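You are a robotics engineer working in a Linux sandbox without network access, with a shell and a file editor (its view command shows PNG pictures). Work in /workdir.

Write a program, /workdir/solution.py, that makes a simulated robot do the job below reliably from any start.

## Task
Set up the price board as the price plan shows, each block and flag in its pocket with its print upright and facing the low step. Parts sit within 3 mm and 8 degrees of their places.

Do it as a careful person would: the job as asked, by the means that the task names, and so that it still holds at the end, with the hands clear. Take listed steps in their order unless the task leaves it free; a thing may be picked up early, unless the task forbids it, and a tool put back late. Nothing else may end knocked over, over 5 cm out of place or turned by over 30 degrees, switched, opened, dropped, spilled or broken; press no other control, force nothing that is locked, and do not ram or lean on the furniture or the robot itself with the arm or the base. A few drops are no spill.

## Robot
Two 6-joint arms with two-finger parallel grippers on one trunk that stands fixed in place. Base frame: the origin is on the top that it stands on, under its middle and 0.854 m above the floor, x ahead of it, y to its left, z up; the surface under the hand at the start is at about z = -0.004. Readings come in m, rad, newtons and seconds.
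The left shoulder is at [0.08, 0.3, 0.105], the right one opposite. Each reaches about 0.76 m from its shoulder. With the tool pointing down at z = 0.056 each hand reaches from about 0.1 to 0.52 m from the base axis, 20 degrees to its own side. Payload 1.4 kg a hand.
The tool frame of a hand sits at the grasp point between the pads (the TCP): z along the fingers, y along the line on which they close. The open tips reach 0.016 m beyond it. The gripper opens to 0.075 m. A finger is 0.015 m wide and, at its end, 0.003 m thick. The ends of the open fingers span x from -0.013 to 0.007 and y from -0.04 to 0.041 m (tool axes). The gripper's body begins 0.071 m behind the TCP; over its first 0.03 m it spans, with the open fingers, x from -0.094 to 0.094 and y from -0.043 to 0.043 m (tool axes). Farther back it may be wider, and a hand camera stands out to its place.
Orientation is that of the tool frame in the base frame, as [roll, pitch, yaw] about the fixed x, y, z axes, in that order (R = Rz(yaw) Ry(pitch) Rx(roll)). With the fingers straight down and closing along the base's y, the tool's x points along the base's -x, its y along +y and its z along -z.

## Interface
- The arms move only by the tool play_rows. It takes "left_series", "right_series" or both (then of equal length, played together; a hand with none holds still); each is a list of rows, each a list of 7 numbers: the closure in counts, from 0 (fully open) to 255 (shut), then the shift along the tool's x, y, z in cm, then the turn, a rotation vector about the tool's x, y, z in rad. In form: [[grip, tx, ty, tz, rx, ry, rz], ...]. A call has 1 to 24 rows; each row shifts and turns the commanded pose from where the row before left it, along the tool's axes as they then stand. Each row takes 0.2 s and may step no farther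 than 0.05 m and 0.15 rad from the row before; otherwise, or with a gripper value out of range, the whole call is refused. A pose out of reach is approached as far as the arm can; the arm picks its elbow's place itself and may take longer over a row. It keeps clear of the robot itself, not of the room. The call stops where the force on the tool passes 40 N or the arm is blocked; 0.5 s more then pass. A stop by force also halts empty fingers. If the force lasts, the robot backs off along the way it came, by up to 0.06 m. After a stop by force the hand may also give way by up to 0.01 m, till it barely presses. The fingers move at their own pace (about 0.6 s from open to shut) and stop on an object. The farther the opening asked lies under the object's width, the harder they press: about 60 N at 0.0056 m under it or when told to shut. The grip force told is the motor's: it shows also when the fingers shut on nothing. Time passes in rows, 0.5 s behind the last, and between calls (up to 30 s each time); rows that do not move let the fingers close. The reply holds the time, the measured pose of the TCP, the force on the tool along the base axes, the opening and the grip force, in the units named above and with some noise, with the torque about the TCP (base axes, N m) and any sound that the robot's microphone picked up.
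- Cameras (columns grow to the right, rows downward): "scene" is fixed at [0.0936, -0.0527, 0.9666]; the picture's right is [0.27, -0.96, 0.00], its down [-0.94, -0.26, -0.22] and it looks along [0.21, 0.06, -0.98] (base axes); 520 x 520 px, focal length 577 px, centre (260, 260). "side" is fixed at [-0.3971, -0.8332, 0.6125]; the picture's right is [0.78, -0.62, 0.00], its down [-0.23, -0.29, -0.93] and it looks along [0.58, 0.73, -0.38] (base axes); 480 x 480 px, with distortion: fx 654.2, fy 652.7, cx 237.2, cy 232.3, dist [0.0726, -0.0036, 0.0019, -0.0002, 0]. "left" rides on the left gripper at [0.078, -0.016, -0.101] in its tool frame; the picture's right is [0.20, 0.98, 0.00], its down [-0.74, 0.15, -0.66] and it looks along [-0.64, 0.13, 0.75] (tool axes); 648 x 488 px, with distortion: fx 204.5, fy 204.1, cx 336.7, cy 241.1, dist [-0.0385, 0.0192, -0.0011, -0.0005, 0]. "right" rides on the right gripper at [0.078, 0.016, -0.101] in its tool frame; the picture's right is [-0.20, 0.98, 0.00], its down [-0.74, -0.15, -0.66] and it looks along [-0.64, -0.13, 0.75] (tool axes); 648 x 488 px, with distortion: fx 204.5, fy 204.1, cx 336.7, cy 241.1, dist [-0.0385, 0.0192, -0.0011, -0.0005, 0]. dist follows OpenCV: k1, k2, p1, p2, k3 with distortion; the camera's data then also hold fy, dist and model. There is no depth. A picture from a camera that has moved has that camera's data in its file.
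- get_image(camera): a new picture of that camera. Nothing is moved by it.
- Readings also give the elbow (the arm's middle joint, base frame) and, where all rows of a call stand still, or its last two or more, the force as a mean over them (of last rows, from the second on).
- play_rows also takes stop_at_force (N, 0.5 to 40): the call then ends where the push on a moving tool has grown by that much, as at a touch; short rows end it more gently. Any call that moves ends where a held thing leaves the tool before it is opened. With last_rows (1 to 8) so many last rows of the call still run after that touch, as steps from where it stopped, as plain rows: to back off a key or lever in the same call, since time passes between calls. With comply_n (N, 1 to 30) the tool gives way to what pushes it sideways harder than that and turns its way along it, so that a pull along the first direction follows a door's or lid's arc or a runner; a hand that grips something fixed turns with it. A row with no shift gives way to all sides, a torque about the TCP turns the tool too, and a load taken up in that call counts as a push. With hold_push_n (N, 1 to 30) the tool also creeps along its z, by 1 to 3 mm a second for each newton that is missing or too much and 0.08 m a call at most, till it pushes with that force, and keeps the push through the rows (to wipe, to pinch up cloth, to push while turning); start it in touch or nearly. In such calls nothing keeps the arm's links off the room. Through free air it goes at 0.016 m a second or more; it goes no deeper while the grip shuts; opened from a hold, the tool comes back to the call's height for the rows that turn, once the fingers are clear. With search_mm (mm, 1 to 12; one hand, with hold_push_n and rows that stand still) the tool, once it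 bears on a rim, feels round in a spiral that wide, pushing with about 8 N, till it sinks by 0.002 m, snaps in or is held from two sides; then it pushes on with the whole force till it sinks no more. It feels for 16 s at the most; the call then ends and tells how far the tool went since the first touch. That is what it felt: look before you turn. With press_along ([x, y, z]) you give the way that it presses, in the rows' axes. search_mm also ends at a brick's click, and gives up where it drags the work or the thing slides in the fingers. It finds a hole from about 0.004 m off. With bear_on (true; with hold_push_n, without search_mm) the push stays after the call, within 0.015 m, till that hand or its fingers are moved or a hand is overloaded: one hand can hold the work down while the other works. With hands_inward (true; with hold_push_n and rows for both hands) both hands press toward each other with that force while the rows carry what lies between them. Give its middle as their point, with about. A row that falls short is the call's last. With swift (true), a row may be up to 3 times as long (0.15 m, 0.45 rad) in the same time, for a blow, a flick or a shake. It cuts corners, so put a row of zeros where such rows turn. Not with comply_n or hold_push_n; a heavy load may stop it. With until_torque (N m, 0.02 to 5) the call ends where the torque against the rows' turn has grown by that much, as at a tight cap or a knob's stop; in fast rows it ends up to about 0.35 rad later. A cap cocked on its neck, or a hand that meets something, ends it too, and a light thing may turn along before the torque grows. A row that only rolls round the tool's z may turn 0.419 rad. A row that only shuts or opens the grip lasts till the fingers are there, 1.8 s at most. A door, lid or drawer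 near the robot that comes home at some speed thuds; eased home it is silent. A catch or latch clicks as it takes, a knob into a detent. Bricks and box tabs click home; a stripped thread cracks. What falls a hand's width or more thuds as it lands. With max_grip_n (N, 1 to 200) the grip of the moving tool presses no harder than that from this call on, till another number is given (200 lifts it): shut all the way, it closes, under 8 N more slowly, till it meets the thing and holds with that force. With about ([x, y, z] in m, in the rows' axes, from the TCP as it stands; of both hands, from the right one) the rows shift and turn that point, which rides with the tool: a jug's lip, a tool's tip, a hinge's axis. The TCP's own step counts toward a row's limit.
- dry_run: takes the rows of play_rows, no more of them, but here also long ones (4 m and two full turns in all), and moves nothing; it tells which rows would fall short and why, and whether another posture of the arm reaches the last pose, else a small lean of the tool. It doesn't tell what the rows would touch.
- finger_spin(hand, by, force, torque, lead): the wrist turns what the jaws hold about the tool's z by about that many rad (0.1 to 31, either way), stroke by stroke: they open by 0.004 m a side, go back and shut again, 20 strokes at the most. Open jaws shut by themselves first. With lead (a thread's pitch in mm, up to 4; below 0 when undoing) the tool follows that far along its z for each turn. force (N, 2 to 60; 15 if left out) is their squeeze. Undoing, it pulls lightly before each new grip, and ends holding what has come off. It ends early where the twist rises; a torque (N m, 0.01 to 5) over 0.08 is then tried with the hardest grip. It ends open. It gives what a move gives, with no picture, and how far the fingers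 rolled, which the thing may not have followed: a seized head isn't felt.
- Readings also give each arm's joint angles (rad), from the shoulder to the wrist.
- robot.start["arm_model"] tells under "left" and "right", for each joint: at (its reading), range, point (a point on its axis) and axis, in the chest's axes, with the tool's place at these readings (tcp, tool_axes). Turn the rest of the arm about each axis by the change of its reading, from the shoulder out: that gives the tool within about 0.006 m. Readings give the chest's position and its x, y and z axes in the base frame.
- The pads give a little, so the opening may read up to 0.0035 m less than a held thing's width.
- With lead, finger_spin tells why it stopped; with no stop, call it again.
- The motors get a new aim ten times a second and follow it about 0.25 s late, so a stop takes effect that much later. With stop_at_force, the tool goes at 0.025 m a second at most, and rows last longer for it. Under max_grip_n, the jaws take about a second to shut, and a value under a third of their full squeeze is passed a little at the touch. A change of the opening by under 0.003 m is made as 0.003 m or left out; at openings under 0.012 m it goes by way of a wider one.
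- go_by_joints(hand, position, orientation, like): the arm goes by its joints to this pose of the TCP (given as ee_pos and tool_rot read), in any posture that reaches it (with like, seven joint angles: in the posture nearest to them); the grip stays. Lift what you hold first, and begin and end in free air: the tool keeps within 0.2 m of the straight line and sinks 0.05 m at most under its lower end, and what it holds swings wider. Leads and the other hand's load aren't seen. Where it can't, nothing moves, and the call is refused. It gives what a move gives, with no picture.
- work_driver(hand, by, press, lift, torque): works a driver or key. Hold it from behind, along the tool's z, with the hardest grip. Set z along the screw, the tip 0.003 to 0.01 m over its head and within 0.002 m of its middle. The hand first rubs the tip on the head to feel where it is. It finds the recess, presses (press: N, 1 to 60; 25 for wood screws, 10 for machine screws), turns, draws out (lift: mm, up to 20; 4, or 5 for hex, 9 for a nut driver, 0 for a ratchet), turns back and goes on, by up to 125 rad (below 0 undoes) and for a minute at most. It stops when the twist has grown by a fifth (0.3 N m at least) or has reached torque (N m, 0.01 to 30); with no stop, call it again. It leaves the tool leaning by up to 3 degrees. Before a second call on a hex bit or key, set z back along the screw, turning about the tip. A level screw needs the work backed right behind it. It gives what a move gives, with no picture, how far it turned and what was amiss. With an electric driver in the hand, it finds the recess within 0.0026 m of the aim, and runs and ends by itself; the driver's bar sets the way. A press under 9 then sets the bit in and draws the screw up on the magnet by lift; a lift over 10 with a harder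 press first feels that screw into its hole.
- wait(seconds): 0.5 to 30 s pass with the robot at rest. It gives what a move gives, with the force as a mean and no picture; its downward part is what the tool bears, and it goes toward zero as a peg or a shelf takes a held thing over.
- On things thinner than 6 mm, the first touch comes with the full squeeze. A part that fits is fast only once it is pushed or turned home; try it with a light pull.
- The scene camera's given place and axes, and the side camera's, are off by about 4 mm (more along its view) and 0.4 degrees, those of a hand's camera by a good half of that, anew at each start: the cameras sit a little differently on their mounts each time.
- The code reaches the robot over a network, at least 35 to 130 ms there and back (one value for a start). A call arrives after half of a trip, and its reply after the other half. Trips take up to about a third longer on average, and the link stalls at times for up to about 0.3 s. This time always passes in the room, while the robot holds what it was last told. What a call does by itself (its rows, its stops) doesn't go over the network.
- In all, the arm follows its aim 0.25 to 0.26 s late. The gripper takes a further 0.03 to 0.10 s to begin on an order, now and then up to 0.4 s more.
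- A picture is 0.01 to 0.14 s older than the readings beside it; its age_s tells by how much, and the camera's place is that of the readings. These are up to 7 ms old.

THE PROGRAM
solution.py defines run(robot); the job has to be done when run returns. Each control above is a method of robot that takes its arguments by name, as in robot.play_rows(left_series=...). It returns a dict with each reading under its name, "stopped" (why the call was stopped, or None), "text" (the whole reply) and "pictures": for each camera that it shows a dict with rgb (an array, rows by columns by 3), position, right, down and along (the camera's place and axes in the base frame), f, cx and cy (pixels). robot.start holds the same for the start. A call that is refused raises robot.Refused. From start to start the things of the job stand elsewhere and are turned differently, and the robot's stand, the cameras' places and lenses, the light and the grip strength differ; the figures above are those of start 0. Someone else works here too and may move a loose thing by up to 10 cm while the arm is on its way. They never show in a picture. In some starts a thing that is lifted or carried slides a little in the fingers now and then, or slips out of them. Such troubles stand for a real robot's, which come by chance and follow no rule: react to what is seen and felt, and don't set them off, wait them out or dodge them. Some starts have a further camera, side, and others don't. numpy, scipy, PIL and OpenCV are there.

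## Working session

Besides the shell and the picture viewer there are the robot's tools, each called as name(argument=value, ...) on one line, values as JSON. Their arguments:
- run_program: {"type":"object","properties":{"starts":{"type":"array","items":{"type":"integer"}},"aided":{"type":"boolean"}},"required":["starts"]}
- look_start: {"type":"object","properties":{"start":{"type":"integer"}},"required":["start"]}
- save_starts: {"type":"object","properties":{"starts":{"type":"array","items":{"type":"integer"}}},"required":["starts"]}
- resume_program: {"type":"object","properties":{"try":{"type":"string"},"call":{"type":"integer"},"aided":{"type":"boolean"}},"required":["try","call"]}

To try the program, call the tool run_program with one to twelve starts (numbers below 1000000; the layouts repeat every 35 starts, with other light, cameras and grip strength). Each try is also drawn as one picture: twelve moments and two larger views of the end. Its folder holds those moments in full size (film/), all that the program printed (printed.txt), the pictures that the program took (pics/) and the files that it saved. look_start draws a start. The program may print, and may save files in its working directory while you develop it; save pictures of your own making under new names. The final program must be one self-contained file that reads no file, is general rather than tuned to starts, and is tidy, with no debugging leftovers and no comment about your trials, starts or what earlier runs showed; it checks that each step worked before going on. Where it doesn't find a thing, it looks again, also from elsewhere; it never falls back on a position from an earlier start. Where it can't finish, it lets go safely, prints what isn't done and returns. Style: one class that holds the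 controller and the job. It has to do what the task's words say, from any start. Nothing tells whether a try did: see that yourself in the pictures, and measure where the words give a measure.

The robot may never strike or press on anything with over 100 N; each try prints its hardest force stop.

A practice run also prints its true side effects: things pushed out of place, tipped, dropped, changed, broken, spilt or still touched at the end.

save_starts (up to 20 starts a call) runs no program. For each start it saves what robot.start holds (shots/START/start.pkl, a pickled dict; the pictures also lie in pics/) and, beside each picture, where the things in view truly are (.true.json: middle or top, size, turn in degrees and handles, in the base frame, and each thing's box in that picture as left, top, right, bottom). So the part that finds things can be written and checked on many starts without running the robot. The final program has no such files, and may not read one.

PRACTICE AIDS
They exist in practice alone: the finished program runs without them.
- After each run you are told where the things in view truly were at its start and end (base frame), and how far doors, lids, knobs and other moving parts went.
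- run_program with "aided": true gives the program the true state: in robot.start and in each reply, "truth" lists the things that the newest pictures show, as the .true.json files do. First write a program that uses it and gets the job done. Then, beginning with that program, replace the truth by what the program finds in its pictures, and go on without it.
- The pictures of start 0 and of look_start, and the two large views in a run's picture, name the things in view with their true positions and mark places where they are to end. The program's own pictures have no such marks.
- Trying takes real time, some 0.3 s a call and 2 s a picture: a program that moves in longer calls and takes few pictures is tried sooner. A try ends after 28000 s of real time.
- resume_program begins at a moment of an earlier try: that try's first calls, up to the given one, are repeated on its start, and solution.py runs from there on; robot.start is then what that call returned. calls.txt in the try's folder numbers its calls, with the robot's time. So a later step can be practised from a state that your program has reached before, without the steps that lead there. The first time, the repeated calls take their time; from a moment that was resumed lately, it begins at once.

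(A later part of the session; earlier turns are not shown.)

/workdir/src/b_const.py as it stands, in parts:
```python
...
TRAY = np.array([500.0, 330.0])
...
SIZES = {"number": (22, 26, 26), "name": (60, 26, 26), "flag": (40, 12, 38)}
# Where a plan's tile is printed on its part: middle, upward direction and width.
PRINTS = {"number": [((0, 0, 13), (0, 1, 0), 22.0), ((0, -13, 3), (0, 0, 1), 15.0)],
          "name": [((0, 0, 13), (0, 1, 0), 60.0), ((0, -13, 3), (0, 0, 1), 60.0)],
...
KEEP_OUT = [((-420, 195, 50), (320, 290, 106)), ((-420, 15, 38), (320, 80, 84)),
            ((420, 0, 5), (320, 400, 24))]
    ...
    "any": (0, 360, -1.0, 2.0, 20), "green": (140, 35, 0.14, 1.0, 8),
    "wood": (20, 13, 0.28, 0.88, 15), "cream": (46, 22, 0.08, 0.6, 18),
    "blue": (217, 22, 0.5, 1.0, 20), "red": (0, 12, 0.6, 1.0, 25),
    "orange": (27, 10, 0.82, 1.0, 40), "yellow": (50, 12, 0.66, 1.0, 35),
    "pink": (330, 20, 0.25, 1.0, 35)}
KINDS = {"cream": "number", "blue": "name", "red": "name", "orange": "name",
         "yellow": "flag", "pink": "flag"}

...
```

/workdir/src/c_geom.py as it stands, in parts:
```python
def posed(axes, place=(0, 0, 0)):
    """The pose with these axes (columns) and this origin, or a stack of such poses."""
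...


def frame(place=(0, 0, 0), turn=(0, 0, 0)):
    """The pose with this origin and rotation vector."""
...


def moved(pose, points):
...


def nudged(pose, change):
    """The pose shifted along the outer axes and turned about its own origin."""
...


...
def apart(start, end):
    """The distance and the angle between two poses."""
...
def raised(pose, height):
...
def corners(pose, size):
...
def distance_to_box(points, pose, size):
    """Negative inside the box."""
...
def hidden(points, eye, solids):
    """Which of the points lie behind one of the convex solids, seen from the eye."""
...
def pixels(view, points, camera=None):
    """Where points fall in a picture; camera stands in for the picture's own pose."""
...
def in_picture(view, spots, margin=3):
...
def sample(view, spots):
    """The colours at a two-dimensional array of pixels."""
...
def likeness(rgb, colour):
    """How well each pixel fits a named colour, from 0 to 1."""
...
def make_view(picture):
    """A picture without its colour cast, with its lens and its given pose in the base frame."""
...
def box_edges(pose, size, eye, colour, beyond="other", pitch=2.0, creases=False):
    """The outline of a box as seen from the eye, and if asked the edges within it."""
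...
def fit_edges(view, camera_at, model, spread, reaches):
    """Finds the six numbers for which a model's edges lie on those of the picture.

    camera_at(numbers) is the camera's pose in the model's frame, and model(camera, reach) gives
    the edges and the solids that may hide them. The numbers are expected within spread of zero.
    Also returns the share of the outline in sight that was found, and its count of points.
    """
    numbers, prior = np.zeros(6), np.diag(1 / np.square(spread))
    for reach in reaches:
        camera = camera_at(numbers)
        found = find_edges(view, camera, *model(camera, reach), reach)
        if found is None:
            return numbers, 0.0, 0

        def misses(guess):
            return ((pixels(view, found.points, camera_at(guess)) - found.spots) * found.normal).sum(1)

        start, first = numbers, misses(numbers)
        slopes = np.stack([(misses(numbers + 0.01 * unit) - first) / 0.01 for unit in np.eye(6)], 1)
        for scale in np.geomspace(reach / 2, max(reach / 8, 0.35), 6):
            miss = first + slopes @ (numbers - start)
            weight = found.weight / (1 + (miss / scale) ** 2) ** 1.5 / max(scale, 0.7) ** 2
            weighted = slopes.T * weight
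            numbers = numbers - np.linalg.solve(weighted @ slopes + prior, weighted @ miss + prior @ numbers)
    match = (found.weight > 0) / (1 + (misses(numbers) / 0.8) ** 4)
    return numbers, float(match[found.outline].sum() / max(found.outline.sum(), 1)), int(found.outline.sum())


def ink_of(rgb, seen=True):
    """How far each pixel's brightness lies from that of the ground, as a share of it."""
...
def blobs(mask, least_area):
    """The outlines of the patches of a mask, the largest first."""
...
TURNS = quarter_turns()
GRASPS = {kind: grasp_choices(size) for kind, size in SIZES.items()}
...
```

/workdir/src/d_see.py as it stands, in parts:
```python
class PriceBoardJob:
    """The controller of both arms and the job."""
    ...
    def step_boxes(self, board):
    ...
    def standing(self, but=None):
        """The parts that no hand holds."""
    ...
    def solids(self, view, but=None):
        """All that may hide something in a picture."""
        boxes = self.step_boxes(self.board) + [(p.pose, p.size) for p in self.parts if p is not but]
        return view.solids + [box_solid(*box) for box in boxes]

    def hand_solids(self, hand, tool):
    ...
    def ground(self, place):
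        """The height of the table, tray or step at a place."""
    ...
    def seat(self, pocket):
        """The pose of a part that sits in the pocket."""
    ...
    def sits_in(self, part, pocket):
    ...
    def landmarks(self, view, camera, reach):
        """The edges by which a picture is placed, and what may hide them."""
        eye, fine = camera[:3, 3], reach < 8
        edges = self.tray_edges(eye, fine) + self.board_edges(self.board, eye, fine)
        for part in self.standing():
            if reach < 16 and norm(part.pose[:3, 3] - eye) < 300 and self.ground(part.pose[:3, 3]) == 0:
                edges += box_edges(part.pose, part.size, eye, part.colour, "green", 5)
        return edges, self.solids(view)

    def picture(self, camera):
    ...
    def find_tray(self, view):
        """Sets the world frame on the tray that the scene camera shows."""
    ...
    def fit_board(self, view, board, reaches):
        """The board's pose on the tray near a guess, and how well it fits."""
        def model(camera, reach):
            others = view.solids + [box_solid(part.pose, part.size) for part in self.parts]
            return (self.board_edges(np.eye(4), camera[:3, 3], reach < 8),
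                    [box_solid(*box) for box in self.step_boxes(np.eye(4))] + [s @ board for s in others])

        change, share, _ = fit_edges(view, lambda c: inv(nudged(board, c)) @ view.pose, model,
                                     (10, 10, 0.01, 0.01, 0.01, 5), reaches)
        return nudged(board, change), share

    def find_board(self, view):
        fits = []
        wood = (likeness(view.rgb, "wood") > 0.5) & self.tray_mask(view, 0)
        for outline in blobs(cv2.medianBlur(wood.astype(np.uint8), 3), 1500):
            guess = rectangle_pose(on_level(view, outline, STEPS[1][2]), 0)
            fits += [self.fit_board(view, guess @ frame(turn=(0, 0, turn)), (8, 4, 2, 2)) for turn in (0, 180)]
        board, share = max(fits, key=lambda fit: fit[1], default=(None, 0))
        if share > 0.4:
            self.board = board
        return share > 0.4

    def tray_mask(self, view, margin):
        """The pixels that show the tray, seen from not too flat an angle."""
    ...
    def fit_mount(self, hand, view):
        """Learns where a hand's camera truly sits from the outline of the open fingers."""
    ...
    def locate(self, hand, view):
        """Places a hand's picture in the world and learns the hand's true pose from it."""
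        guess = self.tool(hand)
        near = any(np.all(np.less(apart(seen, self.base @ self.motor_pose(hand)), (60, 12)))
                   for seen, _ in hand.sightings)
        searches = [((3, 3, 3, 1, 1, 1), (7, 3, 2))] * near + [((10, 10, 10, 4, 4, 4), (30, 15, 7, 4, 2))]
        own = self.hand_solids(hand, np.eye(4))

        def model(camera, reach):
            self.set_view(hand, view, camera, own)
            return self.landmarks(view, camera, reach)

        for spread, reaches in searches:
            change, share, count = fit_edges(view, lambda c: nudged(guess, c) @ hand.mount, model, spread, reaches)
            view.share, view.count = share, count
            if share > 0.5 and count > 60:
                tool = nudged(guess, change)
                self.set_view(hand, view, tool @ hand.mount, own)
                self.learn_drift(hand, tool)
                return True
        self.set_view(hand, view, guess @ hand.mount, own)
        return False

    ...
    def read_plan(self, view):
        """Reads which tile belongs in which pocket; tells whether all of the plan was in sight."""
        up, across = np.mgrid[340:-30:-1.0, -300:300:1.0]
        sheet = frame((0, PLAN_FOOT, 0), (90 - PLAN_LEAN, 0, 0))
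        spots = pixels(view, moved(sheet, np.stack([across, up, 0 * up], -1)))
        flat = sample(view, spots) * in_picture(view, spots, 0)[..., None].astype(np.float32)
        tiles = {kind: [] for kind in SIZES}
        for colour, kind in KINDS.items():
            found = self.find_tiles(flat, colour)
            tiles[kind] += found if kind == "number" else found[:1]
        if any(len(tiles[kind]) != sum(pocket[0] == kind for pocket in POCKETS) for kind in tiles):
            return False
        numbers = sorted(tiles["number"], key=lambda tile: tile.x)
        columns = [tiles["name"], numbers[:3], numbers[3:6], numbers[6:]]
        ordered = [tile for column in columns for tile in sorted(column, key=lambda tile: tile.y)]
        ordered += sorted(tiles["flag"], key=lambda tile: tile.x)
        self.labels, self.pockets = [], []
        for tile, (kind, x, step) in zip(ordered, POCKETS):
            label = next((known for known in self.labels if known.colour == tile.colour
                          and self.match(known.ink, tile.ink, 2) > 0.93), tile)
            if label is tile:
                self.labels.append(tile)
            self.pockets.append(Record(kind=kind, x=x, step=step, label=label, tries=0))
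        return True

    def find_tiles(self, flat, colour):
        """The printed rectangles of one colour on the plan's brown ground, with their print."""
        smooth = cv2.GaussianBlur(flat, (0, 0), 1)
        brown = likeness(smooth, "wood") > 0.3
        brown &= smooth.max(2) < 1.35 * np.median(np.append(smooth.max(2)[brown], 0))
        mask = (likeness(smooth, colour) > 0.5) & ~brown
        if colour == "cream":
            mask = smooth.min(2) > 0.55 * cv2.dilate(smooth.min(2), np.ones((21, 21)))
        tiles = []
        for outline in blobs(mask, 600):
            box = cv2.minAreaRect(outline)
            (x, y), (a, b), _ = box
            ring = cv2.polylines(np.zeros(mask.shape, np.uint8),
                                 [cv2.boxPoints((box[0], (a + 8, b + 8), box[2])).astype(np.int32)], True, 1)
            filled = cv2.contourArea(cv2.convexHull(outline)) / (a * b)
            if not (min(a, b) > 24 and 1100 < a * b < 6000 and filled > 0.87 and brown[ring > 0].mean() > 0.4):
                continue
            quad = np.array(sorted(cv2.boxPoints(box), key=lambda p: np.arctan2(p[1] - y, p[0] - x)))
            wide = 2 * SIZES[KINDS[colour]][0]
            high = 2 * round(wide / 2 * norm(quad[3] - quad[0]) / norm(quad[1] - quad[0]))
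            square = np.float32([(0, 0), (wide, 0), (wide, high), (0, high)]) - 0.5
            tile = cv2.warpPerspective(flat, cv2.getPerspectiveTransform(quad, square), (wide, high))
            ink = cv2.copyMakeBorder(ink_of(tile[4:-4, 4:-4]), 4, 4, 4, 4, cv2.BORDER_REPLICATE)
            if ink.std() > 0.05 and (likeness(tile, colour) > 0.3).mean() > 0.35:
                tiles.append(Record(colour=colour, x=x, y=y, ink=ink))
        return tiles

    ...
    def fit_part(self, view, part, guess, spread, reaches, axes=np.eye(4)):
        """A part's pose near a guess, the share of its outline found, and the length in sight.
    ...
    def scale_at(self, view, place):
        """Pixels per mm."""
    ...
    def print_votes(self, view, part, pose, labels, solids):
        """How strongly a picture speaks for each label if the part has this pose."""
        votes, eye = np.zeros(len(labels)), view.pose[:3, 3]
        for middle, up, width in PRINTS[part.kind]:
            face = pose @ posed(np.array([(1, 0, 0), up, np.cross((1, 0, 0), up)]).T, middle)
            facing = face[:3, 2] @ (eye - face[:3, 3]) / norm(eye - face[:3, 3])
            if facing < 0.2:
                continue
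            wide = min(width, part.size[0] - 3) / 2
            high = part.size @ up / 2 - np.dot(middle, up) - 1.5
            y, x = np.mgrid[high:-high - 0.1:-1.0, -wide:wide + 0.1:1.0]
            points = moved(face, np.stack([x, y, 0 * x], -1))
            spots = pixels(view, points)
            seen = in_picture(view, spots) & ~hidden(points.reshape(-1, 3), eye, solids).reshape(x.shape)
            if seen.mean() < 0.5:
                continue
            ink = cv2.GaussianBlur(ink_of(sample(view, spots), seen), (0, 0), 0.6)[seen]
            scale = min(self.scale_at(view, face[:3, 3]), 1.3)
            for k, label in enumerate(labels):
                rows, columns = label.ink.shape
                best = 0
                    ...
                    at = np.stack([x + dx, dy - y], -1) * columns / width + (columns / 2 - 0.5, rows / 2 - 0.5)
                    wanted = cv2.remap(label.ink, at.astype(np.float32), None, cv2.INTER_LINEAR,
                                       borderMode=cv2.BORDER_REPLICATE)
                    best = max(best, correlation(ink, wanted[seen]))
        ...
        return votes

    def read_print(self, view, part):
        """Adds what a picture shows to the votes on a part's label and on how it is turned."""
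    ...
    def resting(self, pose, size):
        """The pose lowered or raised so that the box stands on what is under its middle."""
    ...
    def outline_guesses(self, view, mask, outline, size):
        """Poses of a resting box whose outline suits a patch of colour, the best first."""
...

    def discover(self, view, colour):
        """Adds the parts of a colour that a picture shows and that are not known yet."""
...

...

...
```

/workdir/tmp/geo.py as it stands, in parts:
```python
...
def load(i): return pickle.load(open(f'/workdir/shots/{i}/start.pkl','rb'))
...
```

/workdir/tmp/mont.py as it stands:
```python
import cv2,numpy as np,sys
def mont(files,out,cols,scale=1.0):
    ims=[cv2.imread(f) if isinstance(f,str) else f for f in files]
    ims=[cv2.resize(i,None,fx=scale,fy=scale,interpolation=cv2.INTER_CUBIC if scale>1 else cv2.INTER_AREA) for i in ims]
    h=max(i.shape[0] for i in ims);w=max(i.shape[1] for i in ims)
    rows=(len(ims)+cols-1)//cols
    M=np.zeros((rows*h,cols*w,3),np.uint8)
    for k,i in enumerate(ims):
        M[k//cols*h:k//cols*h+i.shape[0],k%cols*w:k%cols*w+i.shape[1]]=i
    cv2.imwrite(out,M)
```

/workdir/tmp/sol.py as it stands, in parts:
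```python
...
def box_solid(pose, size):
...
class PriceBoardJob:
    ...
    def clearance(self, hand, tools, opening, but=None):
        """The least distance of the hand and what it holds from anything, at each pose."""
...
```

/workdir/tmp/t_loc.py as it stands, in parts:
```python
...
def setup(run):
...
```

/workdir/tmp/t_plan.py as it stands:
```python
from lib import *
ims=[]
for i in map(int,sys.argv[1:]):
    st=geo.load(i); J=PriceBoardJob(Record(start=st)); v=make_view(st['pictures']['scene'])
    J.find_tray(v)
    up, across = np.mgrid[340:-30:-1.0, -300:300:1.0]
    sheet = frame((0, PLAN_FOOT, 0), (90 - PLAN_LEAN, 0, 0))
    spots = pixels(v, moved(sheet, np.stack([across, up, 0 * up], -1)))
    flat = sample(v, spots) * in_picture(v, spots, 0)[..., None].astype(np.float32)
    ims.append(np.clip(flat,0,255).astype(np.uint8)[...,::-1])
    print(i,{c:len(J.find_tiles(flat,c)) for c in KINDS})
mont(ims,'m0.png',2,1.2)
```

View /workdir/tmp/m0.png

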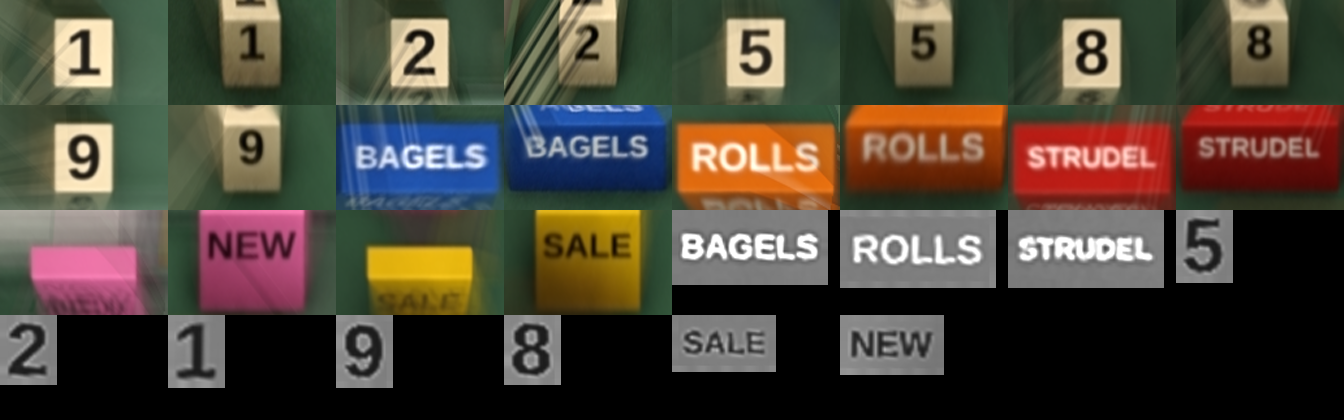

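```bash
cd /workdir && python3 - <<'EOF'
s=open('src/b_const.py').read()
i=s.index('PRINTS =');j=s.index('PLAN_FOOT')
s=s[:i]+'''PRINTS = {"number": [((0, 0, 13), (0, 1, 0), 18.9), ((0, -13, 3.8), (0, 0, 1), 14.6)],
          "name": [((0, 0, 13), (0, 1, 0), 57.6), ((0, -13, 4.2), (0, 0, 1), 55.0)],
          "flag": [((0, -6, 6.3), (0, 0, 1), 43.0)]}
'''+s[j:]
open('src/b_const.py','w').write(s)

s=open('src/c_geom.py').read()
s=s.replace("(misses(numbers) / 0.8) ** 4","misses(numbers) ** 4")
open('src/c_geom.py','w').write(s)

s=open('src/d_see.py').read()
s=s.replace("ink = cv2.copyMakeBorder(ink_of(tile[4:-4, 4:-4]), 4, 4, 4, 4, cv2.BORDER_REPLICATE)","ink = np.pad(ink_of(tile[4:-4, 4:-4]), 4)")
s=s.replace("""cv2.INTER_LINEAR,
                                       borderMode=cv2.BORDER_REPLICATE)""","cv2.INTER_LINEAR)")
s=s.replace("""            high = part.size @ up / 2 - np.dot(middle, up) - 1.5
""","""            high = min(part.size @ up / 2 - np.dot(middle, up) - 1.5, 11 if part.kind == "number" else 7)
""")
s=s.replace("""            if reach < 16 and norm(part.pose[:3, 3] - eye) < 300 and self.ground(part.pose[:3, 3]) == 0:
                edges += box_edges(part.pose, part.size, eye, part.colour, "green", 5)
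""","""            if reach < 16 and norm(part.pose[:3, 3] - eye) < 300:
                edges += box_edges(part.pose, part.size, eye, part.colour, "maybe other", 6)
""")
s=s.replace("""        boxes = self.step_boxes(self.board) + [(p.pose, p.size) for p in self.parts if p is not but]
""","""        boxes = self.step_boxes(self.board) + [(p.pose, p.size) for p in self.parts if p is not but]
        boxes.append((frame(KEEP_OUT[0][0]), KEEP_OUT[0][1]))
""")
s=s.replace("if share > 0.5 and count > 60:","if share > 0.45 and count > 60:")
i=s.index('    def discover')
s=s[:i]+'''    def coverage(self, view, part, colours):
        """The share of a part that is in sight, and the share of that which shows these colours."""
        points = moved(part.pose, np.array(list(itertools.product(np.linspace(-0.4, 0.4, 5), repeat=3))) * part.size)
        spots = pixels(view, points)
        seen = in_picture(view, spots) & ~hidden(points, view.pose[:3, 3], self.solids(view, but=part))
        shown = np.max([likeness(sample(view, spots[None]), colour)[0] for colour in colours], 0) > 0.3
        return seen.mean(), (shown & seen).sum() / max(seen.sum(), 1)

    def refit(self, view, part):
        """Fits a part where it is thought to be, tilting it only if need be; gives the share found."""
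        reach = 1 + 3 * self.scale_at(view, part.pose[:3, 3])
        pose, share, length = self.fit_part(view, part, part.pose, (3, 3, 0.01, 0.01, 0.01, 5), (reach, 3, 2))
        if length < 50:
            return 0.0
        if share < 0.8 and reach > 3.5:
            free, better, _ = self.fit_part(view, part, part.pose, (4, 4, 3, 10, 10, 10), (3 * reach, 2 * reach, reach, 3, 2))
            if better > max(share + 0.15, 0.7):
                pose, share = free, better
        if share > 0.55:
            part.pose = pose
        return share

    def review(self, view):
        """Brings the known parts in a picture up to date and forgets those that are gone."""
        for part in self.standing():
            close = self.scale_at(view, part.pose[:3, 3]) > 0.75
            seen, present = self.coverage(view, part, [part.colour])
            if seen < 0.5:
                continue
            if present < 0.3 and (close or self.coverage(view, part, ["green"])[1] > 0.5):
                self.forget(part)
            elif close and self.refit(view, part) > 0.55:
                part.last_view = view
                if part.certainty < 0.6:
                    self.read_print(view, part)

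    def forget(self, part):
        self.parts = [other for other in self.parts if other is not part]

    def discover(self, view, colour, margin=0):
        """Adds the parts of a colour that a picture shows and that are not known yet."""
        kind = KINDS[colour]
        size = np.array(SIZES[kind], float)
        mask = ((likeness(view.rgb, colour) > 0.5) & self.tray_mask(view, margin)).astype(np.uint8)
        scale = view.lens[0, 0] / view.pose[2, 3]
        mask = cv2.morphologyEx(cv2.medianBlur(mask, 3), cv2.MORPH_CLOSE, np.ones((2 * int(2 * scale) + 3,) * 2))

        def erase(known):
            hull = cv2.convexHull(pixels(view, corners(known.pose, known.size + 4)).astype(np.float32))
            cv2.fillConvexPoly(mask, hull.round().astype(np.int32), 0)

        for known in self.parts:
            erase(known)
        waiting = blobs(mask, 200 * scale ** 2)
        while waiting:
            outline = waiting.pop(0)
            part = Record(kind=kind, colour=colour, size=size, turn=np.eye(4), votes=0, label=None,
                          certainty=0, last_view=view)
            fits = [self.fit_part(view, part, guess, (3, 3, 0.01, 0.01, 0.01, 10), (5 * scale + 1, 3, 2))
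                    for guess in self.outline_guesses(view, mask, outline, size)[:6]]
            if not fits:
                continue
            part.pose = max(fits, key=lambda fit: fit[1])[0]
            part.share = self.refit(view, part)
            if part.share > 0.7 and self.coverage(view, part, [colour])[1] > 0.45:
                self.read_print(view, part)
                self.refit(view, part)
                self.parts.append(part)
                erase(part)
                waiting = blobs(mask, 200 * scale ** 2)

    def track_board(self, view):
        """Follows the board, and what stands on it, if a picture shows it well."""
        board, share, count = self.fit_board(view, self.board, (3, 2))
        if share * count > 100:
            for part in self.standing():
                if self.ground(part.pose[:3, 3]) > 0:
                    part.pose = board @ inv(self.board) @ part.pose
            self.board = board

    def fit_hold(self, hand, view):
        """Finds how the held part lies in the fingers."""
        part, fits = hand.part, []
        for spread, reaches in (((1.5, 0.4, 1.5, 0.3, 3, 0.3), (5, 3, 2)), ((6, 0.4, 6, 0.3, 15, 0.3), (20, 12, 6, 3, 2))):
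            fits.append(self.fit_part(view, part, view.tool @ hand.hold, spread, reaches, view.tool))
            if fits[-1][1] > 0.8:
                break
        pose, view.hold_share, _ = max(fits, key=lambda fit: fit[1])
        if view.hold_share > 0.5:
            part.pose, hand.hold = pose, inv(view.tool) @ pose

    def look(self, hand):
        """Takes a hand's picture and learns from it where the hand and the things are."""
        view = self.picture(hand.name)
        if not hand.part and len(hand.mount_shifts) < 7:
            self.fit_mount(hand, view)
        view.placed = self.locate(hand, view)
        if hand.part:
            self.fit_hold(hand, view)
        if view.placed:
            self.track_board(view)
            self.review(view)
        return view
'''
s=s.replace("""        change, share, _ = fit_edges(view, lambda c: inv(nudged(board, c)) @ view.pose, model,
                                     (10, 10, 0.01, 0.01, 0.01, 5), reaches)
        return nudged(board, change), share
""","""        change, share, count = fit_edges(view, lambda c: inv(nudged(board, c)) @ view.pose, model,
                                         (10, 10, 1e-4, 1e-4, 1e-4, 5), reaches)
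        return nudged(board, change), share, count
""")
s=s.replace("board, share = max(fits, key=lambda fit: fit[1], default=(None, 0))","board, share, _ = max(fits, key=lambda fit: fit[1], default=(None, 0, 0))")
open('src/d_see.py','w').write(s)
EOF
cat > src/f_plan.py <<'EOF'

    # ---- Choosing grasps ----

    def pose_costs(self, hand, tools, widths, part):
        """How awkward it is to set down or take up a part with the tool at each pose."""
        tilt = np.degrees(np.arccos(np.clip(-tools[:, 2, 2], -1, 1)))
        costs = np.full(len(tools), np.inf)
        for width in np.unique(widths.round()):
            some = np.flatnonzero((tilt < 56) & (np.abs(tools[:, 2, 1]) < 0.5) & (widths.round() == width))
            if len(some):
                leeway = np.minimum(self.leeway(hand, tools[some]), self.leeway(hand, raised(tools[some], 16)))
                some, leeway = some[leeway > 1], leeway[leeway > 1]
            if len(some):
                room = np.min([self.clearance(hand, raised(tools[some], height), width + 7, part)
                               for height in (0, 12, 28)], 0)
                cost = (tilt[some] / 40) ** 2 + np.exp(-(room - 2) / 3) + np.exp(-leeway / 5)
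                costs[some] = np.where(room > 1, cost, np.inf)
        return costs

    def free_spots(self, part, count):
        """Places on the tray with the most room around them, well apart."""
        x, y = np.meshgrid(*(np.arange(-half, half, 10) for half in TRAY / 2))
        places = np.c_[x.ravel(), y.ravel(), 0 * x.ravel() + 5]
        boxes = self.step_boxes(self.board) + [(other.pose, other.size) for other in self.standing(part)]
        room = np.min([distance_to_box(places, *box) for box in boxes]
                      + [(TRAY / 2 - np.abs(places[:, :2])).min(1)], 0)
        reach = np.max([norm(places - moved(self.base, hand.arm.foot), axis=1) for hand in self.hands], 0)
        merit = np.where(room > norm(part.size) / 2 + 6, np.minimum(room, 60) - 0.1 * reach, -np.inf)
        spots = []
        while len(spots) < count and np.isfinite(merit.max()):
            spots.append(places[merit.argmax()])
            merit[norm(places - spots[-1], axis=1) < 55] = -np.inf
        return spots

    def stopovers(self, part, turns, count):
        """Poses in which a part can be set down on the tray to be taken anew."""
        return [self.resting(posed(self.board[:3, :3], spot) @ turn, part.size)
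                for spot in self.free_spots(part, count) for turn in turns]

    def plan_leg(self, part, goals):
        """The first of the moves that bring a part to one of the goals, or None."""
        grasps = GRASPS[part.kind]
        upright = frame(turn=np.outer(range(0, 360, 45), (0, 0, 1)))
        poses, costs = [], []
        for more in ([part.pose] + goals + self.stopovers(part, upright[[0, 1, -1]], 2),
                     self.stopovers(part, upright, 4), self.stopovers(part, TURNS, 4),
                     self.stopovers(part, upright[1] @ TURNS, 4)):
            poses += more
            costs += [np.concatenate([self.pose_costs(hand, pose @ grasps.tools, grasps.widths, part)
                                      + grasps.costs / 2 for hand in self.hands]) for pose in more]
            if np.isinf(costs[0]).all() or np.isinf(costs[1:1 + len(goals)]).all():
                return None
            legs = 2 + np.array([(row + costs).min(1) for row in costs])
            total, before = shortest_path(legs, indices=0, return_predecessors=True)
            stop = 1 + total[1:1 + len(goals)].argmin()
            if np.isfinite(total[stop]):
                while before[stop] != 0:
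                    stop = before[stop]
                hand, grasp = divmod((costs[0] + costs[stop]).argmin(), len(grasps.tools))
                return Record(part=part, hand=self.hands[hand], grasp=grasps.tools[grasp], end=poses[stop],
                              width=grasps.widths[grasp], last=stop <= len(goals), cost=total[1])
        return None
EOF
cd tmp && cat > t_planner.py <<'EOF'
from lib import *
for i in map(int,sys.argv[1:]):
    st=geo.load(i); J=PriceBoardJob(Record(start=st)); v=make_view(st['pictures']['scene'])
    J.find_tray(v),J.find_board(v)
    if not J.read_plan(v):
        J0=PriceBoardJob(Record(start=geo.load(0))); v0=make_view(geo.load(0)['pictures']['scene']); J0.find_tray(v0); J0.read_plan(v0); J.labels,J.pockets=J0.labels,J0.pockets
    lab={n:p.label for p,n in zip(J.pockets,'BRS521959888sn')}
    for n,u,w in [('B',0,0),('S',95,0),('R',190,0),('s',290,-32),('n',290,28),('8',-121,8),('8',-121,-50),('8',-121,-109),('5',-121,-168),('2',-121,-227),('5',-65,-50),('9',-65,-109),('1',-65,-168),('9',-65,-227)]:
        kind=KINDS[lab[n].colour]; size=np.array(SIZES[kind],float)
        J.parts.append(Record(n=n,kind=kind,colour=lab[n].colour,size=size,label=lab[n],pose=J.board@frame((u-200,w+164,size[2]/2))))
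    t0=time.time(); s=''
    for pk in J.pockets:
        part=[p for p in J.parts if p.label is pk.label and not any(J.sits_in(p,q) for q in J.pockets)][-1]
        s+=' '+part.n+':'
        for k in range(4):
            leg=J.plan_leg(part,[J.seat(pk)])
            if leg is None: s+='NONE'; break
            g=leg.grasp; s+='%s%s%d%s'%(leg.hand.name[0].upper(),'uvw'[np.abs(g[:3,1]).argmax()],round(np.degrees(np.arccos(-g[2,2]))),'' if norm(g[:3,3])<13 else "'")+('(%.1f)'%leg.cost if k==0 else '')
            part.pose=leg.end
            if leg.last: break
        part.pose=J.seat(pk)
    print(i,s,'%.1fs'%(time.time()-t0))
EOF
python3 t_planner.py 0 2 3 16 19 27; python3 t_scene.py | cut -c1-130
```

```text
0  B:Lv10'(2.7) R:Rv0'(2.5) S:Rv5'(2.7) 5:Rv25'(3.3) 2:Lv15'(2.8) 1:Ru10'(2.7) 9:Rv5'(2.6) 5:Lv20'(3.1) 9:Rv15'(2.9) 8:Rv25'(3.6) 8:Rv35'(4.1) 8:Lv0(4.7)Rv0' s:Rv5'(2.1) n:Rv0'(2.1) 7.5s
2  B:Lv5'(2.6) R:Lv20'(3.1) S:Lv5'(2.6) 5:Lu10'(2.8) 2:Lu5'(2.5) 1:Lu0'(2.4) 9:Lv15'(2.9) 5:Lv10'(2.7) 9:Lv10'(2.7) 8:Lv20'(4.4) 8:Lv15'(4.0) 8:Lv0(4.8)Rv10' s:Rv15'(2.5) n:Ru20'(2.8) 6.5s
3  B:Lv5'(2.6) R:Lv15'(2.8) S:Lv5'(2.6) 5:Lu5'(2.6) 2:Lu0'(2.4) 1:Lu0'(2.4) 9:Lv10'(2.8) 5:Lv10'(2.7) 9:Lv5'(2.6) 8:Lv15'(3.4) 8:Lv10'(3.4) 8:Lv0(4.8)Rv5' s:Rv15'(2.4) n:Ru20'(2.8) 6.9s
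16  B:Rv15'(2.8) R:Rv0'(2.5) S:Rv5'(2.6) 5:Rv20'(3.0) 2:Rv10'(2.8) 1:Ru5'(2.5) 9:Rv5'(2.6) 5:Rv15'(2.9) 9:Rv10'(2.7) 8:Rv20'(3.2) 8:Rv30'(3.7) 8:Rv40'(4.6) s:Rv0'(2.1) n:Rv0'(2.0) 6.8s
19  B:Lv10'(2.7) R:Rv25'(3.4) S:Lv15'(2.9) 5:Lu25'(3.4) 2:Lv15'(2.8) 1:Lv10'(2.7) 9:Rv15'(2.9) 5:Lv20'(3.1) 9:Lv15'(2.8) 8:Lv0(4.7)Rv0' 8:Lv0(4.7)Rv0' 8:Lv0(4.7)Rv0' s:Rv10'(2.4) n:Ru20'(2.7) 7.9s
27  B:Rv15'(2.9) R:Rv0'(2.5) S:Rv5'(2.6) 5:Rv20'(3.0) 2:Rv15'(2.8) 1:Ru5'(2.5) 9:Rv5'(2.6) 5:Rv15'(2.9) 9:Rv10'(2.7) 8:Rv25'(3.3) 8:Rv30'(3.7) 8:Rv40'(4.6) s:Rv0'(2.1) n:Rv0'(2.0) 6.7s
0 yyy [105.27 -65.97  -0.05] 10 258889195BSRsn maxrot 1.4 minshare 0.80 cert 0.036 2.1s
1 yyy [104.91 -66.86  -0.06] 10 258889195BSRsn maxrot 1.5 minshare 0.88 cert 0.041 2.1s
2 yyy [104.79 -67.94  -0.04] 10 258889195BSsn maxrot 90.0 minshare 0.86 cert 0.000 8! 3.4s
3 yyy [105.25 -66.35  -0.1 ] 10 258889195BSsn maxrot 0.8 minshare 0.87 cert 0.033 2.3s
4 yyn [104.94 -64.91   0.11] 0  0.3s
5 yyy [104.68 -65.36  -0.13] 10 258889195BSRsn maxrot 2.6 minshare 0.89 cert 0.049 3.3s
6 yyy [105.   -66.06  -0.06] 10 258889195BSRsn maxrot 179.0 minshare 0.81 cert 0.016 8! 2.1s
7 yyy [106.76 -66.62  -0.08] 10 258889195BSs maxrot 2.2 minshare 0.94 cert 0.032 2.6s
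8 yyn [106.1  -65.76  -0.19] 0  0.3s
9 yyy [105.69 -67.82  -0.06] 10 258889195BSsn maxrot 1.8 minshare 0.88 cert 0.049 2.2s
10 yyy [105.14 -66.4   -0.  ] 10 258889195BSRsn maxrot 0.9 minshare 0.93 cert 0.039 2.1s
11 yyy [105.09 -65.92  -0.09] 10 258889195BSRsn maxrot 2.5 minshare 0.71 cert 0.026 3.2s
12 yyy [106.37 -65.94   0.08] 10 258889195BSRsn maxrot 2.2 minshare 0.78 cert 0.035 3.2s
13 yyy [106.64 -65.6   -0.04] 10 258889195BSRsn maxrot 1.4 minshare 0.73 cert 0.028 1.9s
14 yyy [104.92 -67.9   -0.06] 10 258889195BSRsn maxrot 2.0 minshare 0.92 cert 0.027 1.9s
15 yyy [104.71 -66.2   -0.1 ] 10 258889195BSsn maxrot 0.9 minshare 0.91 cert 0.034 2.8s
16 yyy [107.04 -66.26   0.  ] 10 258889195BSs maxrot 2.0 minshare 0.82 cert 0.038 2.7s
17 yyy [104.63 -65.5    0.04] 10 258889195BSRsn maxrot 1.7 minshare 0.79 cert 0.033 2.1s
18 yyy [104.28 -64.21  -0.  ] 10 258889195BSRsn maxrot 2.1 minshare 0.86 cert 0.049 2.0s
19 yyy [105.29 -67.9   -0.14] 10 258889195BS5Rsn maxrot 114.4 minshare 0.72 cert 0.000 5! 3.2s
20 yyy [106.43 -66.46  -0.01] 10 258889195BSsn maxrot 2.5 minshare 0.81 cert 0.046 1.9s
21 yyy [107.36 -66.34  -0.04] 10 258889195BSRsn maxrot 3.8 minshare 0.80 cert 0.040 1.9s
22 yyy [105.61 -66.44  -0.07] 10 258889195BSRsn maxrot 2.2 minshare 0.85 cert 0.049 2.0s
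23 yyy [105.1  -66.15   0.06] 10 258889195BSRsn maxrot 2.5 minshare 0.87 cert 0.040 2.1s
24 yyy [105.13 -67.15  -0.04] 10 258889195BSsn maxrot 2.2 minshare 0.72 cert 0.012 3.5s
25 yyn [104.85 -64.43  -0.16] 0  0.4s
26 yyy [107.27 -66.21  -0.04] 10 258889195BSRsn maxrot 1.5 minshare 0.84 cert 0.035 1.8s
27 yyy [107.02 -66.35  -0.05] 10 258889195BSRsn maxrot 2.4 minshare 0.80 cert 0.040 2.0s
28 yyy [105.81 -67.92  -0.04] 10 258889195BSRsn maxrot 2.0 minshare 0.80 cert 0.040 2.3s
29 yyy [106.81 -66.35  -0.04] 10 258889195BSsn maxrot 1.5 minshare 0.96 cert 0.043 2.2s
30 yyy [104.28 -64.71   0.09] 10 258889195BSRsn maxrot 1.9 minshare 0.80 cert 0.039 3.0s
31 yyy [104.9  -66.41   0.02] 10 258889195BSsn maxrot 0.9 minshare 0.91 cert 0.016 2.8s
32 yyy [107.46 -65.98  -0.05] 10 258889195BSRsn maxrot 1.1 minshare 0.73 cert 0.035 2.6s
33 yyn [106.7  -65.74  -0.12] 0  0.3s
34 yyy [105.93 -66.4   -0.  ] 10 258889195BSRsn maxrot 2.0 minshare 0.78 cert 0.036 2.1s
35 yyy [105.22 -66.94  -0.07] 10 258889195BSRsn maxrot 2.5 minshare 0.87 cert 0.042 2.0s
36 yyy [105.24 -64.18  -0.04] 10 258889195BS55Rsn maxrot 90.0 minshare 0.72 cert 0.000 5! 5! 2.8s
37 yyy [104.24 -68.31  -0.04] 10 258889195BSRsn maxrot 2.8 minshare 0.80 cert 0.008 2.1s
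38 yyy [104.5  -67.6    0.03] 10 258889195BSRsn maxrot 2.1 minshare 0.91 cert 0.021 2.2s
39 yyy [105.3  -66.6   -0.02] 10 258889195BS55sn maxrot 91.0 minshare 0.72 cert 0.000 5! 5! 2.9s
```

```bash
cd /workdir/tmp && cat > t_col2.py <<'EOF'
from t_loc import *
from collections import defaultdict
S=defaultdict(list)
def hsv(c): return cv2.cvtColor(np.float32(c)[None],cv2.COLOR_RGB2HSV)[0]
def gather(J,v,tag):
    sol=v.solids+[box_solid(*b) for b in J.step_boxes(J.board)]
    items={'orange top':[(-10+x,164+y,26) for x in range(-24,25,6) for y in (-9.5,9.5)],'orange side':[(-10+x,150.9,8) for x in range(-24,25,6)],
      'wood top':[(x,y+d,z+.1) for x in range(-90,91,20) for y,_,z in STEPS[:3] for d in (-19,18)],'wood side':[(s*106.1,y,z/2) for y,_,z in STEPS for s in (-1,1)]+[(x,-88.1,9) for x in range(-90,91,20)],
      'mat':[(-170,y,0) for y in range(-60,100,20)],'pocket':[(x,STEPS[s][0],STEPS[s][2]+.1) for k,x,s in POCKETS[:12]],
      'cream top':[(-321+x,y+d,26) for y in (-63,-4,55) for x in (-8,8) for d in (-10,10)],'yellow':[(90+x,132,38) for x in (-10,0,10)],'pink':[(90+x,192,38) for x in (-10,0,10)],
      'red':[(-105+x,164+y,26) for x in range(-24,25,6) for y in (-9.5,9.5)],'blue':[(-200+x,164+y,26) for x in range(-24,25,6) for y in (-9.5,9.5)]}
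    for k,p in items.items():
        if tag=='scene' and 'side' in k: continue
        if k=='orange side' and moved(inv(J.board),v.pose[:3,3])[1]>100: continue
        P=moved(J.board,p); sp=pixels(v,P); ok=in_picture(v,sp)&~hidden(P,v.pose[:3,3],sol)
        if ok.sum()>2: S[tag,k].append(hsv(np.median(sample(v,sp[None])[0][ok],0)[None])[0])
for i in range(40):
    st=geo.load(i); J=PriceBoardJob(Record(start=st)); v=make_view(st['pictures']['scene']); J.find_tray(v),J.find_board(v); gather(J,v,'scene')
for run in ('005_start3','005_start11','005_start19','005_start27'):
    L,J=setup(run)
    for e in L:
        if e['kind']=='look' and e['h'] in('left','right'):
            h=J.hands[e['h']=='right']; J.reading=e['last']; v=make_view(e['r']['pictures'][e['h']])
            if J.locate(h,v): gather(J,v,'hand')
for k,a in sorted(S.items(),key=lambda k:k[0][::-1]):
    a=np.array(a)
    if k[1]=='red': a[:,0]=(a[:,0]+180)%360-180
    p=np.percentile(a,[3,15,50,85,97],axis=0).T
    print(k,len(a),p[0].round(),p[1],p[2].round())
EOF
python3 t_col2.py; python3 t_plan.py 25 33; python3 t_plan2.py 25 33
```

```text
('hand', 'blue') 81 [215. 217. 218. 219. 223.] [0.55 0.72 0.79 0.83 0.84] [ 97. 102. 124. 137. 149.]
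('scene', 'blue') 40 [215. 216. 216. 218. 219.] [0.75 0.76 0.78 0.8  0.81] [112. 120. 134. 152. 170.]
('hand', 'cream top') 48 [37. 39. 42. 45. 50.] [0.16 0.21 0.24 0.28 0.3 ] [111. 134. 178. 213. 219.]
('scene', 'cream top') 40 [37. 38. 40. 42. 46.] [0.17 0.21 0.23 0.25 0.26] [181. 192. 215. 242. 263.]
('hand', 'mat') 103 [125. 130. 135. 140. 145.] [0.22 0.3  0.36 0.39 0.4 ] [ 46.  61.  86. 107. 126.]
('scene', 'mat') 40 [129. 133. 139. 142. 146.] [0.29 0.31 0.34 0.36 0.37] [ 80.  86. 101. 112. 127.]
('hand', 'orange side') 65 [16. 17. 19. 21. 26.] [0.78 0.92 0.96 0.97 0.98] [ 48.  63.  80.  94. 111.]
('hand', 'orange top') 82 [22. 23. 26. 28. 29.] [0.66 0.85 0.91 0.95 0.96] [119. 144. 167. 193. 204.]
('scene', 'orange top') 40 [24. 25. 27. 27. 28.] [0.85 0.86 0.9  0.92 0.94] [147. 158. 183. 205. 222.]
('hand', 'pink') 42 [331. 333. 336. 337. 341.] [0.37 0.48 0.53 0.56 0.57] [131. 147. 170. 199. 217.]
('scene', 'pink') 40 [335. 335. 336. 337. 338.] [0.5  0.51 0.54 0.59 0.61] [109. 140. 169. 194. 201.]
('hand', 'pocket') 88 [  4.  12.  26.  51. 349.] [0.01 0.06 0.15 0.43 0.77] [ 8. 10. 17. 28. 33.]
('scene', 'pocket') 40 [  4.  11.  32.  91. 340.] [0.02 0.04 0.09 0.14 0.23] [12. 14. 17. 22. 25.]
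('hand', 'red') 93 [2. 2. 3. 3. 4.] [0.81 0.83 0.87 0.91 0.92] [104. 114. 140. 159. 173.]
('scene', 'red') 40 [2. 3. 3. 4. 4.] [0.83 0.84 0.85 0.87 0.89] [133. 141. 160. 178. 189.]
('hand', 'wood side') 67 [19. 21. 24. 33. 39.] [0.45 0.57 0.72 0.79 0.84] [18. 23. 36. 55. 72.]
('hand', 'wood top') 112 [19. 21. 22. 23. 24.] [0.3  0.49 0.7  0.75 0.78] [ 56.  62.  86. 105. 126.]
('scene', 'wood top') 40 [21. 21. 22. 23. 23.] [0.62 0.65 0.68 0.71 0.73] [ 72.  81.  93. 105. 115.]
('hand', 'yellow') 42 [44. 45. 47. 47. 49.] [0.78 0.8  0.93 0.95 0.96] [130. 148. 186. 212. 219.]
('scene', 'yellow') 40 [45. 45. 46. 47. 48.] [0.91 0.92 0.93 0.95 0.96] [139. 157. 182. 203. 237.]
25 {'cream': 9, 'blue': 0, 'red': 1, 'orange': 1, 'yellow': 1, 'pink': 1}
33 {'cream': 9, 'blue': 0, 'red': 1, 'orange': 1, 'yellow': 1, 'pink': 1}
25 [(407, 175, (56, 44)), (365, 298, (56, 44)), (407, 236, (54, 44)), (366, 175, (58, 44)), (324, 298, (58, 44)), (407, 298, (56, 44)), (365, 236, (54, 44)), (324, 175, (58, 44)), (324, 236, (56, 44))]
33 [(367, 236, (54, 44)), (409, 236, (54, 44)), (367, 298, (56, 44)), (325, 236, (54, 44)), (368, 174, (54, 44)), (325, 174, (56, 44)), (408, 297, (56, 44)), (410, 174, (56, 44)), (325, 297, (54, 44))]
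```

```bash
cd /workdir && python3 - <<'EOF'
s=open('src/b_const.py').read()
s=s.replace('"orange": (27, 10, 0.82, 1.0, 40)','"orange": (23, 11, 0.81, 1.0, 35)').replace('"red": (0, 12,','"red": (359, 12,').replace('"wood": (20, 13,','"wood": (24, 14,')
s=s.replace('''KINDS = {"cream": "number", "blue": "name", "red": "name", "orange": "name",
         "yellow": "flag", "pink": "flag"}''','''KINDS = {"blue": "name", "red": "name", "orange": "name", "yellow": "flag", "pink": "flag",
         "cream": "number"}''')
open('src/b_const.py','w').write(s)
s=open('src/d_see.py').read()
s=s.replace("(a + 8, b + 8), box[2])).astype(np.int32)], True, 1)","(a + 12, b + 12), box[2])).astype(np.int32)], True, 3)").replace("brown[ring > 0].mean() > 0.4","brown[ring > 0].mean() > 0.3")
s=s.replace("""            if part.share > 0.7 and self.coverage(view, part, [colour])[1] > 0.45:
""","""            enough = 0.85 if self.ground(part.pose[:3, 3]) < 0 else 0.55
            if part.share > enough and self.coverage(view, part, [colour])[1] > 0.25:
""")
s=s.replace("if present < 0.3 and","if present < 0.25 and")
open('src/d_see.py','w').write(s)
EOF
cd tmp; python3 t_scene.py | grep -v "10 258889195BSRsn maxrot .\.. "| cut -c1-130
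```

```text
2 yyy [104.79 -67.94  -0.04] 10 258889195BSsn maxrot 90.0 minshare 0.86 cert 0.000 8! 3.4s
3 yyy [105.25 -66.34  -0.09] 10 2588859195BSsn maxrot 111.7 minshare 0.64 cert 0.000 5! 2.5s
4 yyn [104.94 -64.91   0.12] 0  0.3s
6 yyy [105.01 -66.05  -0.06] 10 258889195BS555Rsn maxrot 179.0 minshare 0.58 cert 0.000 8! 5! 5! 5! 2.3s
8 yyn [106.1  -65.76  -0.19] 0  0.3s
9 yyy [105.69 -67.82  -0.06] 10 258889195BSsn maxrot 1.8 minshare 0.88 cert 0.050 2.1s
12 yyy [106.37 -65.94   0.08] 10 258889195BS5Rsn maxrot 90.9 minshare 0.55 cert 0.000 5! 2.8s
15 yyy [104.71 -66.2   -0.1 ] 10 258889195B5S5sn maxrot 112.1 minshare 0.59 cert 0.000 5! 5! 2.7s
17 yyy [104.63 -65.5    0.04] 10 258889195BS5Rsn maxrot 91.6 minshare 0.56 cert 0.000 5! 2.0s
19 yyy [105.29 -67.9   -0.14] 10 258889195BS5Rsn maxrot 114.4 minshare 0.72 cert 0.000 5! 3.0s
20 yyy [106.43 -66.46  -0.01] 10 258889195BSsn maxrot 2.5 minshare 0.81 cert 0.046 1.9s
25 yyy [104.85 -64.43  -0.16] 10 258889195B5S5555sn maxrot 91.7 minshare 0.56 cert 0.000 5! 5! 5! 5! 5! 3.7s
28 yyy [105.81 -67.92  -0.04] 10 258889195BS5Rsn maxrot 90.7 minshare 0.56 cert 0.000 5! 2.4s
31 yyy [104.9  -66.41   0.02] 10 258889195BSsn maxrot 0.9 minshare 0.92 cert 0.016 2.9s
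32 yyy [107.46 -65.98  -0.05] 10 258889195BS5Rsn maxrot 91.6 minshare 0.56 cert 0.000 5! 2.8s
36 yyy [105.24 -64.18  -0.04] 10 258889195BS555Rsn maxrot 90.0 minshare 0.68 cert 0.000 5! 5! 5! 3.0s
39 yyy [105.3  -66.6   -0.02] 10 258889195BS5R5sn maxrot 91.0 minshare 0.72 cert 0.000 5! 5! 3.0s
```

```bash
cd /workdir/tmp && cat > t_m.py <<'EOF'
from lib import *
ims=[]
for i in map(int,sys.argv[1:]):
    st=geo.load(i); J=PriceBoardJob(Record(start=st)); v=make_view(st['pictures']['scene'])
    J.find_tray(v); J.find_board(v)
    y,x=np.mgrid[170:-170:-1.2,-255:255:1.2]
    im=sample(v,pixels(v,np.stack([x,y,0*x+4.5],-1)))
    ims.append(np.clip(im,0,255).astype(np.uint8)[...,::-1])
    ims.append((255*np.dstack([0*x,likeness(im,'cream'),likeness(im,'orange')])).astype(np.uint8))
mont(ims[0::2]+ims[1::2],'m0.png',3,1)
EOF
rm -f m0.png; python3 t_m.py 2 25 36
```

```text
(no output)
```

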